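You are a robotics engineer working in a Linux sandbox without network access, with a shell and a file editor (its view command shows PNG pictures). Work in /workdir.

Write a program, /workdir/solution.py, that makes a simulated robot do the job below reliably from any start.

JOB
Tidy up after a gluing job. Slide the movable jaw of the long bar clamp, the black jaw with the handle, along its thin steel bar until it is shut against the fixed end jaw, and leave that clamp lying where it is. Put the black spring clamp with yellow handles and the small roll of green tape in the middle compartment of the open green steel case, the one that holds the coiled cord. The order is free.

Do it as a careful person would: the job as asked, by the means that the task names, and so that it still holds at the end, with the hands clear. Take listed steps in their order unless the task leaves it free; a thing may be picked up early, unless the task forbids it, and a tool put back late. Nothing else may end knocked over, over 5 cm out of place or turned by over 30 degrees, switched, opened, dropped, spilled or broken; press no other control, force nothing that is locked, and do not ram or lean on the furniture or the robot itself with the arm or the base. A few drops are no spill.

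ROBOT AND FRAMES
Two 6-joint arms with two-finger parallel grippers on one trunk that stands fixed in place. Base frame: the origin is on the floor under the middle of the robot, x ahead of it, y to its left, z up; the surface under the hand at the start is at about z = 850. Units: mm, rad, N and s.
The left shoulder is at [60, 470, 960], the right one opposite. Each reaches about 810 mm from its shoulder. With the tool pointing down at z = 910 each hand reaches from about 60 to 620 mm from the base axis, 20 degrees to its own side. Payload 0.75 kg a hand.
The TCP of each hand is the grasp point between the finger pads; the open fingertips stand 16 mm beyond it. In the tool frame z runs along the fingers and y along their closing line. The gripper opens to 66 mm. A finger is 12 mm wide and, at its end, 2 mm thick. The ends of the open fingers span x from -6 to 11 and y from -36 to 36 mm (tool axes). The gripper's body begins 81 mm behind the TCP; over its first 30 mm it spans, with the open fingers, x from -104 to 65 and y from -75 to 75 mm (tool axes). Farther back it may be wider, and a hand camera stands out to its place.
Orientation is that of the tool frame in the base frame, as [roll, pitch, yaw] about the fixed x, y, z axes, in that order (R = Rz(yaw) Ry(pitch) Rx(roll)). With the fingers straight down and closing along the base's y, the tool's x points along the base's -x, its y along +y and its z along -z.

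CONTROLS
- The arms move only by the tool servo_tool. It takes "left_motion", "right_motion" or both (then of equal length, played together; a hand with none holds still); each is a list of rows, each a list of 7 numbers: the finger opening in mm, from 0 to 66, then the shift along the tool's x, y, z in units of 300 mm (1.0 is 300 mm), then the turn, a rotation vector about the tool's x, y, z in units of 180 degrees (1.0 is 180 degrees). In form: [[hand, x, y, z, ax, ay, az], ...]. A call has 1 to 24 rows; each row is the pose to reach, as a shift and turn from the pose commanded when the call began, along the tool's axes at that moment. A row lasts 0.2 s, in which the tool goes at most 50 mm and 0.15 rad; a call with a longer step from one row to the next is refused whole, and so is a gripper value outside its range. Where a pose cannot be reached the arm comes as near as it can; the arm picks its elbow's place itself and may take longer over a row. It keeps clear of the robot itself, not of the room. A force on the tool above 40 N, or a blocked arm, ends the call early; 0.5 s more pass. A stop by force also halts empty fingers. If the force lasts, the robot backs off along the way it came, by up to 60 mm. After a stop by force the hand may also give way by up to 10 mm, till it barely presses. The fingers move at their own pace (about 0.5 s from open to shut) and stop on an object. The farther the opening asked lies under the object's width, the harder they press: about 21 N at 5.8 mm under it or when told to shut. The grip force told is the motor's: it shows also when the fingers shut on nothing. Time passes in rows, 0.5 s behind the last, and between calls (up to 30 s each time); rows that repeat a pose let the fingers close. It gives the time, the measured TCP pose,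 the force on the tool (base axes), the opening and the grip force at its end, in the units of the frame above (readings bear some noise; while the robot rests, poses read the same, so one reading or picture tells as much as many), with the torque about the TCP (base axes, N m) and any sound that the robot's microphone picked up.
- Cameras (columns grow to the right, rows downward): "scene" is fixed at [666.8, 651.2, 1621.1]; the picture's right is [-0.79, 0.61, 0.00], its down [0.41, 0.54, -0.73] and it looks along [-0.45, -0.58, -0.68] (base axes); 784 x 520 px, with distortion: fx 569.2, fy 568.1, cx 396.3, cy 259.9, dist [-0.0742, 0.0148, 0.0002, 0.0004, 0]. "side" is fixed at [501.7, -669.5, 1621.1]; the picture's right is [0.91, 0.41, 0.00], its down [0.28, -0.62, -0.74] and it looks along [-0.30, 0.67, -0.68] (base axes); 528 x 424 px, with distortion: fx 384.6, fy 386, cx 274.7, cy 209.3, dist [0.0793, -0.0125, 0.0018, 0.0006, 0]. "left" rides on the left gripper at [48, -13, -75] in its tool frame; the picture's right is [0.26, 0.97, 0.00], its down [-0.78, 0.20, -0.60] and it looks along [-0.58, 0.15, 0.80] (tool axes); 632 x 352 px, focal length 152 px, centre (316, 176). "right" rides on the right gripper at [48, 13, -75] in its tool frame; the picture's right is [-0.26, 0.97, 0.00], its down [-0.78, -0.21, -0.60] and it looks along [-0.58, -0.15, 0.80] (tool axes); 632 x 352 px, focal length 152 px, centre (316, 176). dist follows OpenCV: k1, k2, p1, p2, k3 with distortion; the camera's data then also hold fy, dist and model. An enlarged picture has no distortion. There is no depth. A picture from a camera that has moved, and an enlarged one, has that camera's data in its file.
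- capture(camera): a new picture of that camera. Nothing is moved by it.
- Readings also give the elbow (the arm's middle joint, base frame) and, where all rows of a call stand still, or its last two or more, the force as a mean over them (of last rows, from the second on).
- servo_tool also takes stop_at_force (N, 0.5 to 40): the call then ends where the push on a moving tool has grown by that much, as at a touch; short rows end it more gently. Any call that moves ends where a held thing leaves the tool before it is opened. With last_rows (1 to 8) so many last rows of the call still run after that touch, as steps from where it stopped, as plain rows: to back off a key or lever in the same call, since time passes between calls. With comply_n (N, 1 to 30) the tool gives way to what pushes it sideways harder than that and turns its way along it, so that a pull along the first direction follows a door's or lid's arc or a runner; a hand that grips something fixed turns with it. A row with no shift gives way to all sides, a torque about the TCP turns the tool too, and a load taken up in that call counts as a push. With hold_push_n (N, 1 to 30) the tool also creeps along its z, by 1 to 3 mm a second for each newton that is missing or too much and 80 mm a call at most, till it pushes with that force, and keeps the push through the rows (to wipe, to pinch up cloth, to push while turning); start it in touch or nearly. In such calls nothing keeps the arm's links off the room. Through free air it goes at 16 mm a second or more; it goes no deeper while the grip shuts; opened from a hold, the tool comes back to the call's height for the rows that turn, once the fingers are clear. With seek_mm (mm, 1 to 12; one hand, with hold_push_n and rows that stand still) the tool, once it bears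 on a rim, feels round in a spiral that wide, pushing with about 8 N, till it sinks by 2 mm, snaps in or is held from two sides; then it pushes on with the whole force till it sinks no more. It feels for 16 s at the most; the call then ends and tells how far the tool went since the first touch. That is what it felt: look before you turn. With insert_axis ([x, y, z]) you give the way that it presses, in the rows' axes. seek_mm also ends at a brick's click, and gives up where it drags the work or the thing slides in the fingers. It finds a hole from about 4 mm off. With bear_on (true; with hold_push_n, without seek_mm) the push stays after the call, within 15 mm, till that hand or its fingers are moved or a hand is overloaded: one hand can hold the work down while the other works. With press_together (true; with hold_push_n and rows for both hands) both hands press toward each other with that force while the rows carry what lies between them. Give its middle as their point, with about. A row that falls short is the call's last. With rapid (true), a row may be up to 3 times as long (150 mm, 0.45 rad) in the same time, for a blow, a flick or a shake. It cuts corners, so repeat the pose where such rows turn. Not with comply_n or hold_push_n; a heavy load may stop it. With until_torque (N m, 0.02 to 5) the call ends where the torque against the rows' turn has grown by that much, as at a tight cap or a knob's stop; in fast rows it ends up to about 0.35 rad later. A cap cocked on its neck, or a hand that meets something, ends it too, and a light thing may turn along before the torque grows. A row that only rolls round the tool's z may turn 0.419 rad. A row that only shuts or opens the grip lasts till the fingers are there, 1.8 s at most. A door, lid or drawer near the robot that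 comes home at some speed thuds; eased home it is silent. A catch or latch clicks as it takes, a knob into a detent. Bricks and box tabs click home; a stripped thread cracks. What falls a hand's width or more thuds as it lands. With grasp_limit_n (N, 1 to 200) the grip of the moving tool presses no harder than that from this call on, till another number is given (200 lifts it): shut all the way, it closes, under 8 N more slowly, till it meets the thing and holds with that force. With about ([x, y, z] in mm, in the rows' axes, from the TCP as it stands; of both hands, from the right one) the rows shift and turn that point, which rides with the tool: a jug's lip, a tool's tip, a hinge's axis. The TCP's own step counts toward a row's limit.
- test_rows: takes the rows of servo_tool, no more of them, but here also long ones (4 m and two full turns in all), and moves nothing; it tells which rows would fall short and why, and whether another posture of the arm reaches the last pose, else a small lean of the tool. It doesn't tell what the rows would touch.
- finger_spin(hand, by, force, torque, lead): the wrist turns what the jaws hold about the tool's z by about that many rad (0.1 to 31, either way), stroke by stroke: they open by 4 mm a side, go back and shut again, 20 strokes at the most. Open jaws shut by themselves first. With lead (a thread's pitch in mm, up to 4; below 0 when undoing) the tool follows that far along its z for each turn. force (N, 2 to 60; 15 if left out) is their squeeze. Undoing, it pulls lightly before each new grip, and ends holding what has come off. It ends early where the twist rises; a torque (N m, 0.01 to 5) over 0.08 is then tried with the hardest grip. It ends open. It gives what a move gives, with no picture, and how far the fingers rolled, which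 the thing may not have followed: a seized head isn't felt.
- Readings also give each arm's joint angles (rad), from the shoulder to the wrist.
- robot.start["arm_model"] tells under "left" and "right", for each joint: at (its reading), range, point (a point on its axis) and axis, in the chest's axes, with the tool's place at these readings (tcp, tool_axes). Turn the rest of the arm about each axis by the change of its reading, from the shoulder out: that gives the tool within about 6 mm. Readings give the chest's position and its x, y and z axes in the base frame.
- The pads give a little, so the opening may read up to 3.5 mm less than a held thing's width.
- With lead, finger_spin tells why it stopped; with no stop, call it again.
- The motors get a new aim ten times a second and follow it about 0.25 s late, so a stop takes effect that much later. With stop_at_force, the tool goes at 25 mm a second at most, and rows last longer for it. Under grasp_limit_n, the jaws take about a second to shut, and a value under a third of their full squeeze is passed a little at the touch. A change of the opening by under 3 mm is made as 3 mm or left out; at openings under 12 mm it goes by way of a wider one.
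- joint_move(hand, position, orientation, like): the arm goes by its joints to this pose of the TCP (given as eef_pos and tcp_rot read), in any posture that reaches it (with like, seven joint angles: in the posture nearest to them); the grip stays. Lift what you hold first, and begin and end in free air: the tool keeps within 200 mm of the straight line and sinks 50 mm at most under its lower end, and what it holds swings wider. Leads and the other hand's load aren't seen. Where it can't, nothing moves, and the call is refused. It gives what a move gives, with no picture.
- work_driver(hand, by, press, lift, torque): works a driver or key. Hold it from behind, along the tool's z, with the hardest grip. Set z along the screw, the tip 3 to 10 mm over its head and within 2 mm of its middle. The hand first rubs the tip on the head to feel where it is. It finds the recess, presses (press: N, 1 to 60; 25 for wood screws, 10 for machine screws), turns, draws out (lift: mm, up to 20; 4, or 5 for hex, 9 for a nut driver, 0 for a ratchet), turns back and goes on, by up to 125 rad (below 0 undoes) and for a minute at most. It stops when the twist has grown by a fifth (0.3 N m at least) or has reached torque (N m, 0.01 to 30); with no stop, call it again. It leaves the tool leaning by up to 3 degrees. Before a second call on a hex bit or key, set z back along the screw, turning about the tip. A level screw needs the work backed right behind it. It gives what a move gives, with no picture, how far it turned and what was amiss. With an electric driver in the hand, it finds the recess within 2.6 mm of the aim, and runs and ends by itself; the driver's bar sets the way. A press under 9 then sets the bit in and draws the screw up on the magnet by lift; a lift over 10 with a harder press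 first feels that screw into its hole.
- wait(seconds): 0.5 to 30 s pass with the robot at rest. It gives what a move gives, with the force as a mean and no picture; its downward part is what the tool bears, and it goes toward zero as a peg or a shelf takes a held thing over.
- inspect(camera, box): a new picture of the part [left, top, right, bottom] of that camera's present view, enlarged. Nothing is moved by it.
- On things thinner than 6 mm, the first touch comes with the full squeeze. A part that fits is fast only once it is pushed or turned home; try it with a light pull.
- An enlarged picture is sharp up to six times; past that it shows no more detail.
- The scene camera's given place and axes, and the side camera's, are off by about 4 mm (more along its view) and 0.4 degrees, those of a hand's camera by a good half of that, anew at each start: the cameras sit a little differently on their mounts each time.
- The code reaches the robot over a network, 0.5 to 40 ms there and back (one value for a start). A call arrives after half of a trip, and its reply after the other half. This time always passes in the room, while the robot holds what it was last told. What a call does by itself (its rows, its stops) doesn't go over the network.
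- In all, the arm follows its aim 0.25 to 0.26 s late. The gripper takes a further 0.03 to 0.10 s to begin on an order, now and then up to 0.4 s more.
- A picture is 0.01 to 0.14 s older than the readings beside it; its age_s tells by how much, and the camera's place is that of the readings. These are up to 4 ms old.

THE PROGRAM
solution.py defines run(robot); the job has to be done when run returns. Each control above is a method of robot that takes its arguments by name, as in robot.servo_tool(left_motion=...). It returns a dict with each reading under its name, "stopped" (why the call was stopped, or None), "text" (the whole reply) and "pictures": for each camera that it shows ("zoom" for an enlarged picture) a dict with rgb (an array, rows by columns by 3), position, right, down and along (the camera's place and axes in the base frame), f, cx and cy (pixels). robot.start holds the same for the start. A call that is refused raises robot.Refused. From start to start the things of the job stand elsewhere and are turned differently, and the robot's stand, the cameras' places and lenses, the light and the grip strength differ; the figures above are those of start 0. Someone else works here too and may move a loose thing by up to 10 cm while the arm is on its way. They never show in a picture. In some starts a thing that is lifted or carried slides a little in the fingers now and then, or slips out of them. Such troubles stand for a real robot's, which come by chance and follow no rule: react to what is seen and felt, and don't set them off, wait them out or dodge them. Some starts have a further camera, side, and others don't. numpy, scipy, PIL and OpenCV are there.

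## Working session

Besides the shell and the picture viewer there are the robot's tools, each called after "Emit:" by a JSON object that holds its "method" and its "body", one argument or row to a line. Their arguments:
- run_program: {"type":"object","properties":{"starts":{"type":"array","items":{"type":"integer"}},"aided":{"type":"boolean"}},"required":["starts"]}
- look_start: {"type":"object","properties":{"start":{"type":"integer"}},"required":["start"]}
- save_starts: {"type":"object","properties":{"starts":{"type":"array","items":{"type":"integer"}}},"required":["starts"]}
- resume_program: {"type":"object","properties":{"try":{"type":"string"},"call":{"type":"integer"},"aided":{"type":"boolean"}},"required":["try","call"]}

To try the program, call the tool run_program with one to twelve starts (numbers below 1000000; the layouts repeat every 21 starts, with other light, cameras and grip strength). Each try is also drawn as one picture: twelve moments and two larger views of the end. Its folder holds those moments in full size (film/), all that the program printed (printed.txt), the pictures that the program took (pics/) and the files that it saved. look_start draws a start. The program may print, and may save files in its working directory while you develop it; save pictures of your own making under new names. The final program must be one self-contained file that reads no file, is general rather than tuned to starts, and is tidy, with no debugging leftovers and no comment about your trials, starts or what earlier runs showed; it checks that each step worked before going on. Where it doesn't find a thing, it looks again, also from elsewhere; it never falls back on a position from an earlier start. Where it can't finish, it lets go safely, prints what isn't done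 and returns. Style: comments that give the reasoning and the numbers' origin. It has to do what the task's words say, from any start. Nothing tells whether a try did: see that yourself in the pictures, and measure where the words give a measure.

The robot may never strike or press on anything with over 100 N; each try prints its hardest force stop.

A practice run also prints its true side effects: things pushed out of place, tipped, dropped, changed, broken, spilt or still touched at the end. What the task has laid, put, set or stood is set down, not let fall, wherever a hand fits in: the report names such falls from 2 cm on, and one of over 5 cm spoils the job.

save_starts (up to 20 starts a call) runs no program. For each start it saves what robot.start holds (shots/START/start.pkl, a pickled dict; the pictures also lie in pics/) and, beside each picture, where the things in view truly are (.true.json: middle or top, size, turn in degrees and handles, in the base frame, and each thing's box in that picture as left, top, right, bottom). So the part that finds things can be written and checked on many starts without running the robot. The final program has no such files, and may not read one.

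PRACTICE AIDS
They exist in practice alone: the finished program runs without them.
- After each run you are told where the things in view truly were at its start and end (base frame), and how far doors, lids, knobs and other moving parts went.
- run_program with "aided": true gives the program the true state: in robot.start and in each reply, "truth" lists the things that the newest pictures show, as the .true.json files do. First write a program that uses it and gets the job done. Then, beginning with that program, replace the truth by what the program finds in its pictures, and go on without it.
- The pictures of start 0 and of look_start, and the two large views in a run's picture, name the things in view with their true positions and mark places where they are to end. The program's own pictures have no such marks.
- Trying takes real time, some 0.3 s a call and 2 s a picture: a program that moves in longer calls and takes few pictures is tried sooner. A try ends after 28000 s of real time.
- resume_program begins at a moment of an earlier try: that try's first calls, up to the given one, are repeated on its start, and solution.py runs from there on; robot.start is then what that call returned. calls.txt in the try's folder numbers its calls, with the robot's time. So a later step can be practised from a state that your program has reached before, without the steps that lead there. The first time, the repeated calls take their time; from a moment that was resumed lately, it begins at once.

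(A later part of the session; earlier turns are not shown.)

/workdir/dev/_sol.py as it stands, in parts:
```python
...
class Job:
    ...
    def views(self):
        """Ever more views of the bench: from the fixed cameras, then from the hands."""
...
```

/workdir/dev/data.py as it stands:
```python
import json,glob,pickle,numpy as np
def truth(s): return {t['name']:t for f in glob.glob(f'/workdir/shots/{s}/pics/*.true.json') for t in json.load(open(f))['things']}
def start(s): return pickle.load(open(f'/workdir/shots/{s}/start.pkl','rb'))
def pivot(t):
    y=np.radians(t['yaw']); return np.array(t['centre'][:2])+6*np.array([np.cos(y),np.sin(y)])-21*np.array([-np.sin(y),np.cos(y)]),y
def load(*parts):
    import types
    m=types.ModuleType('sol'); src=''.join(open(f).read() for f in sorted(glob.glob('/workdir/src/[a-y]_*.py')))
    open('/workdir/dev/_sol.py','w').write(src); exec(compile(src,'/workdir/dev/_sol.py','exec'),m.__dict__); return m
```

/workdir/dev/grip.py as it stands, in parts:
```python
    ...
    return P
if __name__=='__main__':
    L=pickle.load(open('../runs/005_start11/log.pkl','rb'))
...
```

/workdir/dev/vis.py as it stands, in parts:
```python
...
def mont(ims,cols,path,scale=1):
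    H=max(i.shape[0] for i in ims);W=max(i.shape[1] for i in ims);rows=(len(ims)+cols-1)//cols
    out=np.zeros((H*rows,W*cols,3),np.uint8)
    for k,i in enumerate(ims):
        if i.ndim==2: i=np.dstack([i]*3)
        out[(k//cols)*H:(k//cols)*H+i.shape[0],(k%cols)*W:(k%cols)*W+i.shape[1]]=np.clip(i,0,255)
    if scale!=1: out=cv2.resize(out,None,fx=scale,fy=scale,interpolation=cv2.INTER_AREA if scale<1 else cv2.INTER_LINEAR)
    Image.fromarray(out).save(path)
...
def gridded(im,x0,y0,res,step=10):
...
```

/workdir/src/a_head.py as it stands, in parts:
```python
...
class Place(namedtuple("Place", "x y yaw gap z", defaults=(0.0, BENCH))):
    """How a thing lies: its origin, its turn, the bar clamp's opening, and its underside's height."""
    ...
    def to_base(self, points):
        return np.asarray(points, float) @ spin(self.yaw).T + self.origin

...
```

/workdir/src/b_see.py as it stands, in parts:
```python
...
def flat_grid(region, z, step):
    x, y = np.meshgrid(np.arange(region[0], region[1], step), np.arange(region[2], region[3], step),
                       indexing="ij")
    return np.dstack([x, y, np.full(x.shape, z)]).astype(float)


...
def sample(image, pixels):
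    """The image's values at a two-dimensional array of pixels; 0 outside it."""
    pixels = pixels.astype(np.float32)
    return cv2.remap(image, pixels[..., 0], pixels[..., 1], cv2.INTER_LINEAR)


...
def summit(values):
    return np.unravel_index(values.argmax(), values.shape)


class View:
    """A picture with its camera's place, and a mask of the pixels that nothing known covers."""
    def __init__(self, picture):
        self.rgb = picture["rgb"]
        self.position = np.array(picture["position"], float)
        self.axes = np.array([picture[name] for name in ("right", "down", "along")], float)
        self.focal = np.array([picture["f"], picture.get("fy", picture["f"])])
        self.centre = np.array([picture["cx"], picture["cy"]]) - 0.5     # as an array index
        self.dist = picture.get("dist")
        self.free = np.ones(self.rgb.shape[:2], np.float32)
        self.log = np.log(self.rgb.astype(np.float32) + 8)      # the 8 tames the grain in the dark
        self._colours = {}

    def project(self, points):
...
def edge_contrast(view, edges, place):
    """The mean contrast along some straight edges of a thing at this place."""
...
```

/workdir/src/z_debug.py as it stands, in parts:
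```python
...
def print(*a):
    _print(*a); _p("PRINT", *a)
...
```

View /workdir/dev/tmp.png

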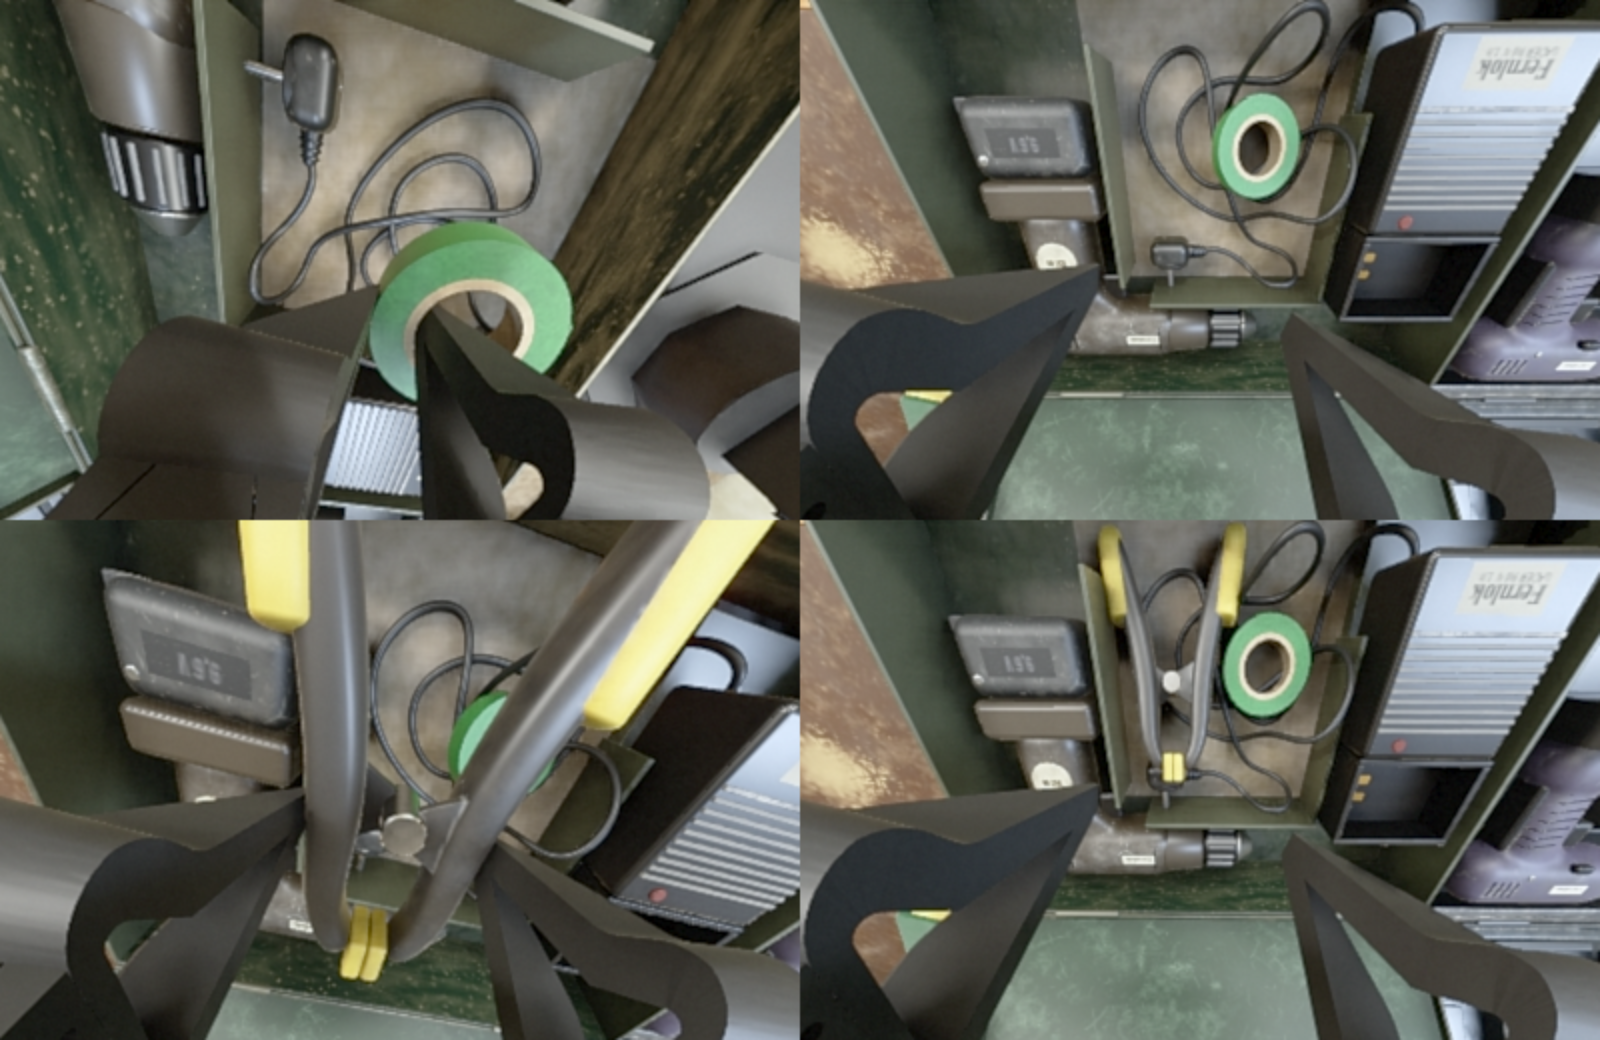

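```bash
cd /workdir; cat > dev/t_bay.py <<'E'
import sys; sys.path.insert(0,'dev')
from data import *; from vis import *
m=load()
def mkview(d):
    v=m.View(dict(rgb=d['rgb'],position=d['position'],right=d['axes'][0],down=d['axes'][1],along=d['axes'][2],f=d['focal'][0],cx=d['centre'][0]+.5,cy=d['centre'][1]+.5)); v.free=d['free'].astype(np.float32); return v
if __name__=='__main__':
    V=pickle.load(open('runs/010_start1/views.pkl','rb'))
    case=m.Place(416.0,386.5,np.radians(-.4))
    ims=[]
    for k in (3,10,2,9):
        v=mkview(V[k])
        S=np.array([[m.edge_contrast(v,m.CASE_EDGES,case._replace(x=case.x+dx,y=case.y+dy)) for dy in range(-24,25)] for dx in range(-24,25)])
        i,j=m.summit(S); print(k,i-24,j-24,S.max(),np.median(S))
        c=case._replace(x=case.x+i-24,y=case.y+j-24)
        im=cv2.resize(gam(v.rgb,.7),None,fx=1.3,fy=1.3)
        for a,b in m.CASE_EDGES:
            for p in v.project(c.to_base(np.linspace(a,b,40))): cv2.circle(im,tuple(int(x) for x in (p+.5)*1.3),1,(255,0,255),-1)
        s=cv2.resize(((S-S.min())/(np.ptp(S))*255).astype(np.uint8),None,fx=3,fy=3,interpolation=0); im[-s.shape[0]:,:s.shape[1]]=s[...,None]
        ims.append(im)
        if k==3:
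            o=[]
            for z in (8,34):
                g=c.to_base(m.flat_grid((-160,90,-110,110),z,.3)); o.append(gridded(gam(m.sample(v.rgb,v.project(g)),.7),-160,-110,.3))
            mont(o,2,'dev/tmp2.png')
    mont(ims,2,'dev/tmp.png')
E
python3 dev/t_bay.py
```

```text
3 1 2 0.30869126319885254 0.146887868642807
10 -3 1 0.32784003019332886 0.16255198419094086
2 0 23 0.16499002277851105 0.0618593730032444
9 -4 12 0.1651563048362732 0.0843672975897789
```

View /workdir/dev/tmp.png

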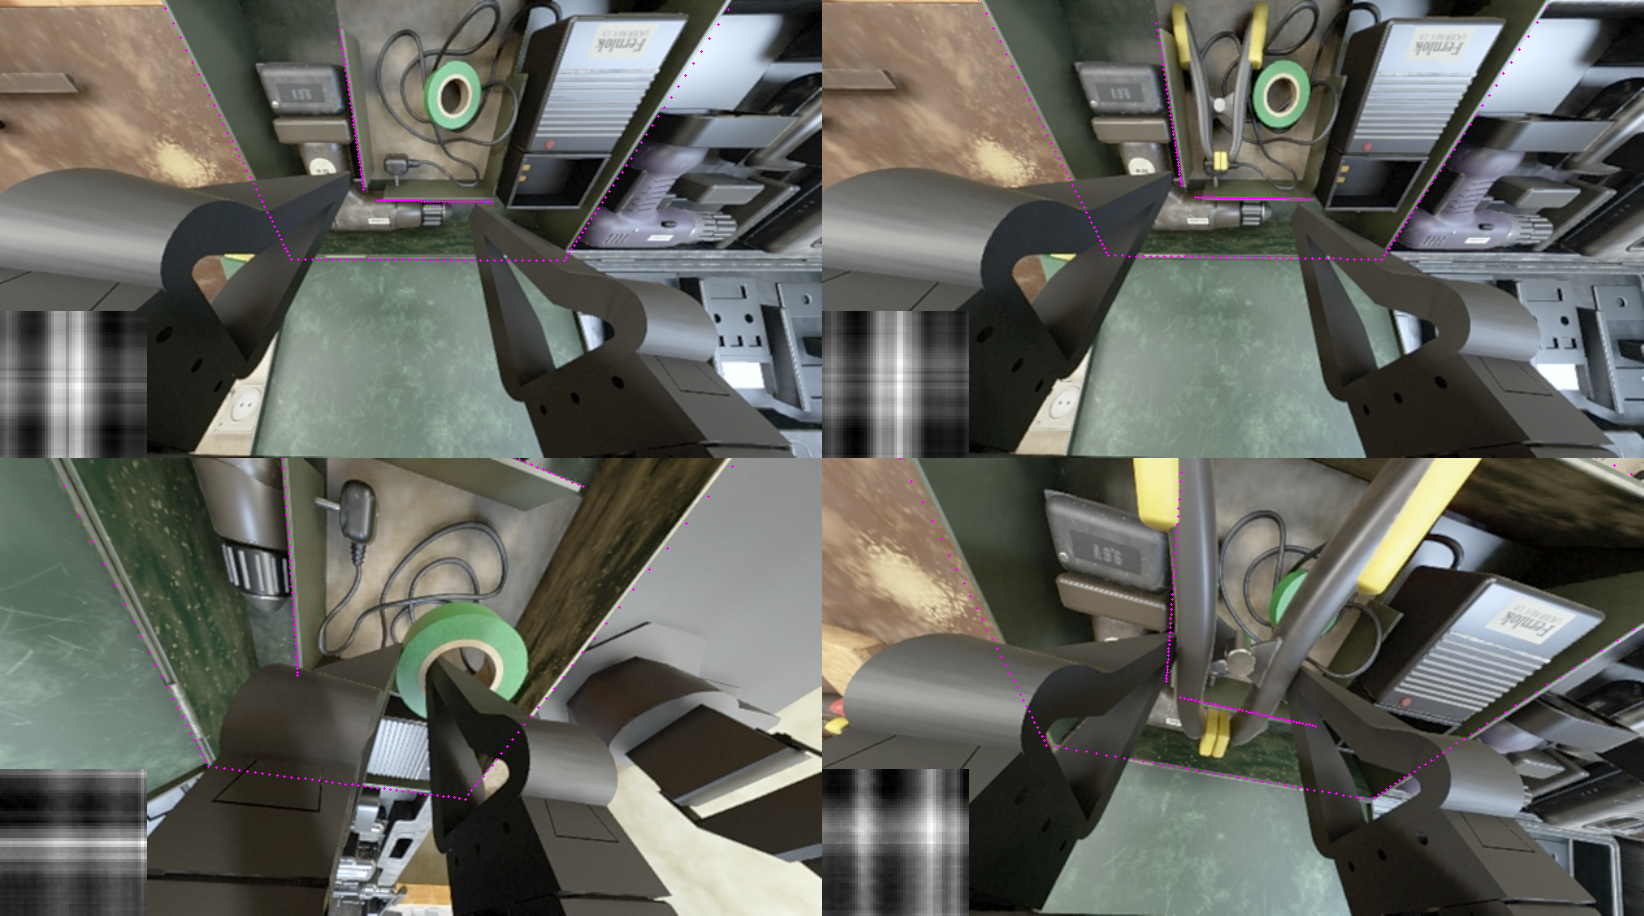

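View /workdir/dev/tmp2.png

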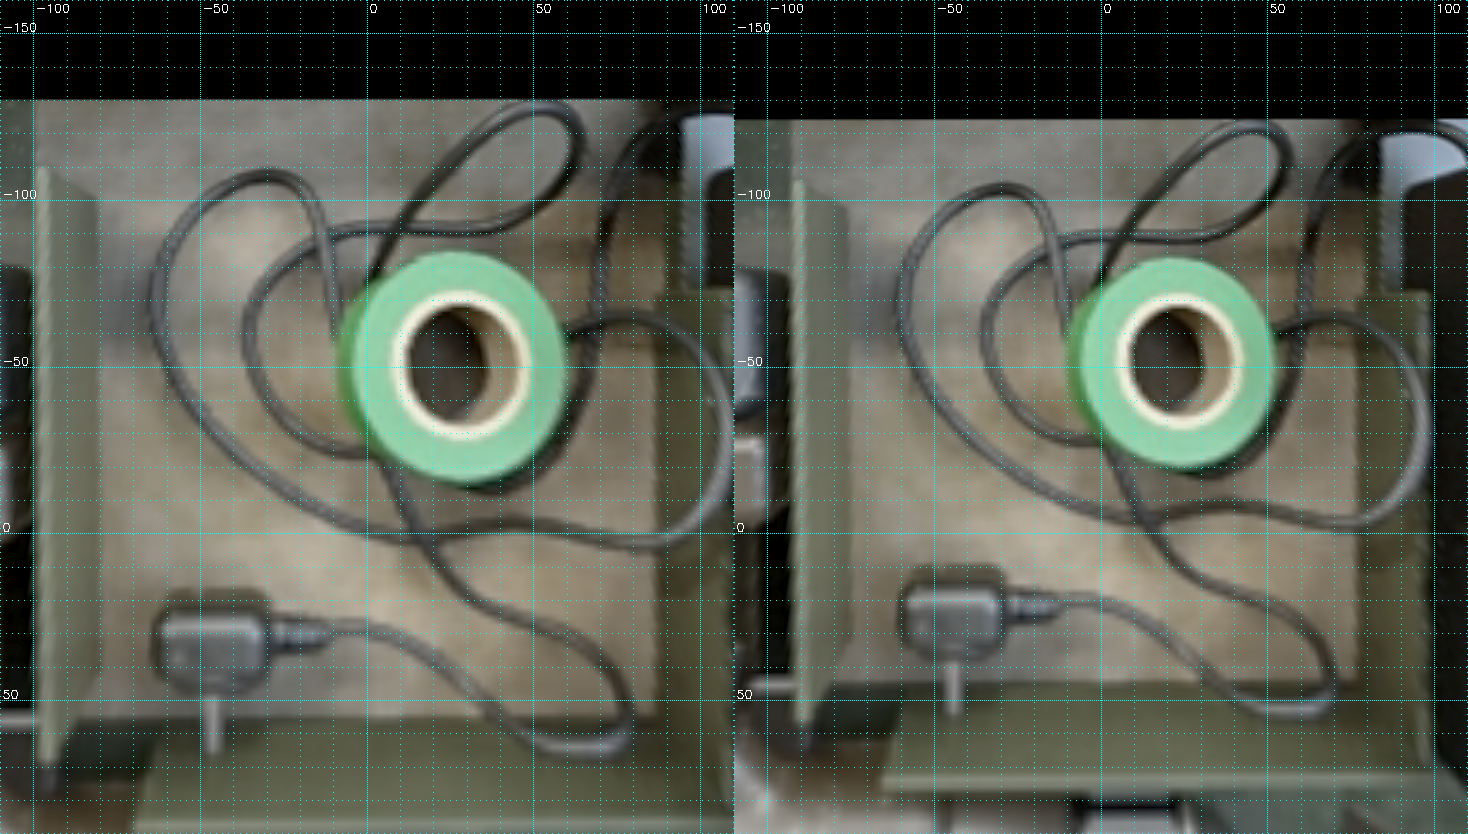

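```bash
cd /workdir; cat > dev/t_bay2.py <<'E'
from t_bay import *
print({k:(v['centre'],v['size'],v['yaw'],v.get('tilt')) for k,v in truth(1).items() if 'charger' in k and 'size' in v})
V=pickle.load(open('runs/010_start1/views.pkl','rb'))
for k in (3,10): print({n:(v['centre'],v['size']) for n,v in V[k]['truth'].items() if 'charger' in n and 'size' in v})
case=m.Place(416.0,386.5,np.radians(-.4)); o=[]
for k,(dx,dy) in ((3,(1,2)),(10,(-1,1))):
    v=mkview(V[k]); c=case._replace(x=case.x+dx,y=case.y+dy)
    g=c.to_base(m.flat_grid((-140,90,-110,110),20,.35)); o.append(gridded(gam(m.sample(v.rgb,v.project(g)),.7),-140,-110,.35,50))
mont(o,2,'dev/tmp2.png')
E
PYTHONPATH=dev python3 dev/t_bay2.py
```

```text
Traceback (most recent call last):
  File "/workdir/dev/t_bay2.py", line 1, in <module>
    from t_bay import *
  File "/workdir/dev/t_bay.py", line 2, in <module>
    from data import *; from vis import *
                        ^^^^^^^^^^^^^^^^^
  File "/workdir/dev/vis.py", line 1, in <module>
    import numpy as np, cv2, pickle
ModuleNotFoundError: No module named 'cv2'
```

View /workdir/dev/tmp2.png

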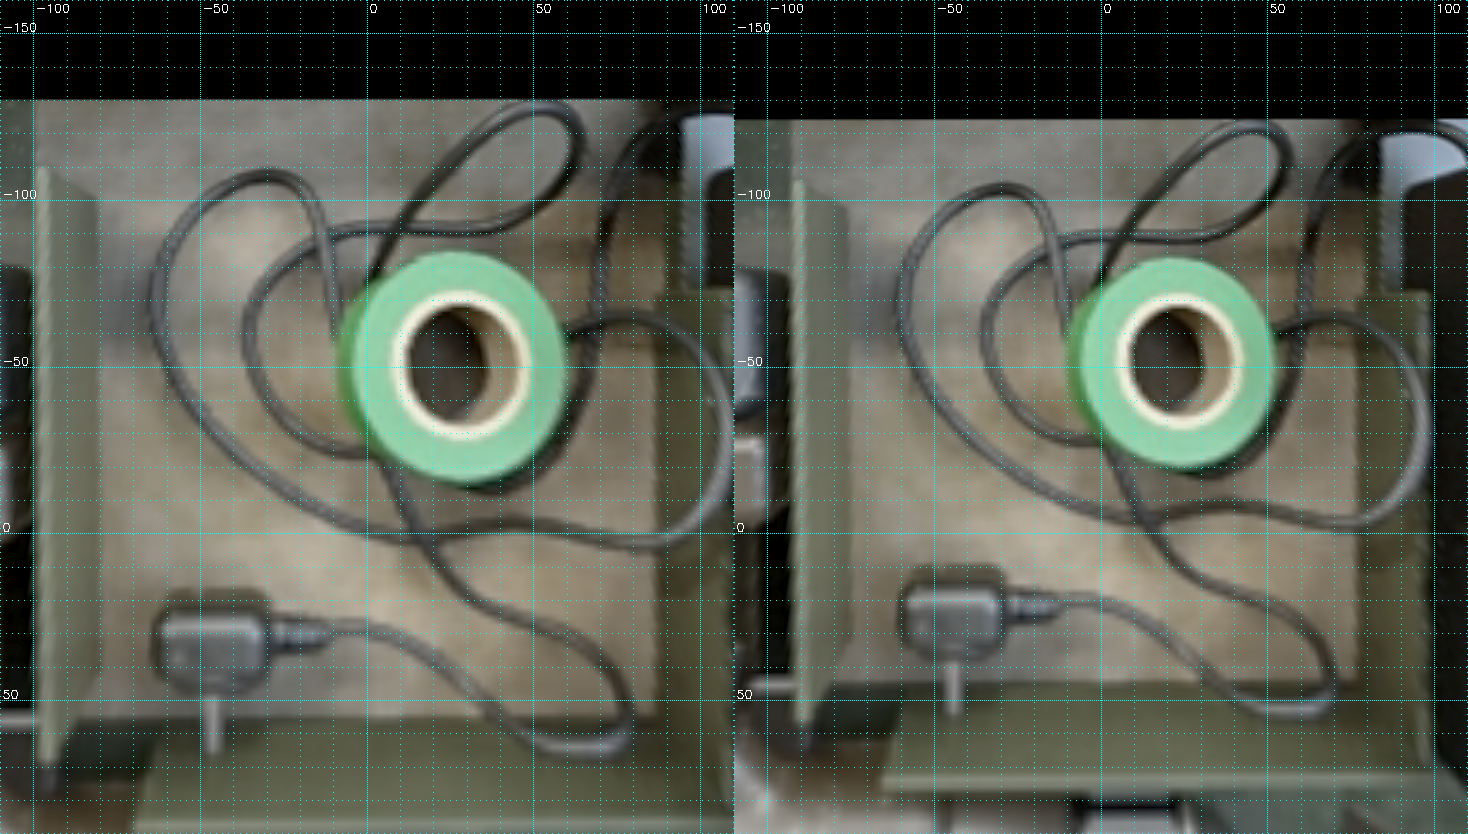

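```bash
cd /workdir; python3 dev/t_bay2.py
```

```text
{'box charger plug': ([445.0, 355.0, 871.0], [34.0, 36.0, 43.0], -174.0, 90)}
{'box charger plug': ([445.0, 355.0, 871.0], [34.0, 36.0, 43.0]), 'box charger': ([387.0, 542.0, 903.0], [92.0, 171.0, 66.0])}
{'box charger plug': ([447.0, 355.0, 871.0], [34.0, 36.0, 43.0]), 'box charger': ([387.0, 542.0, 903.0], [92.0, 171.0, 66.0])}
```

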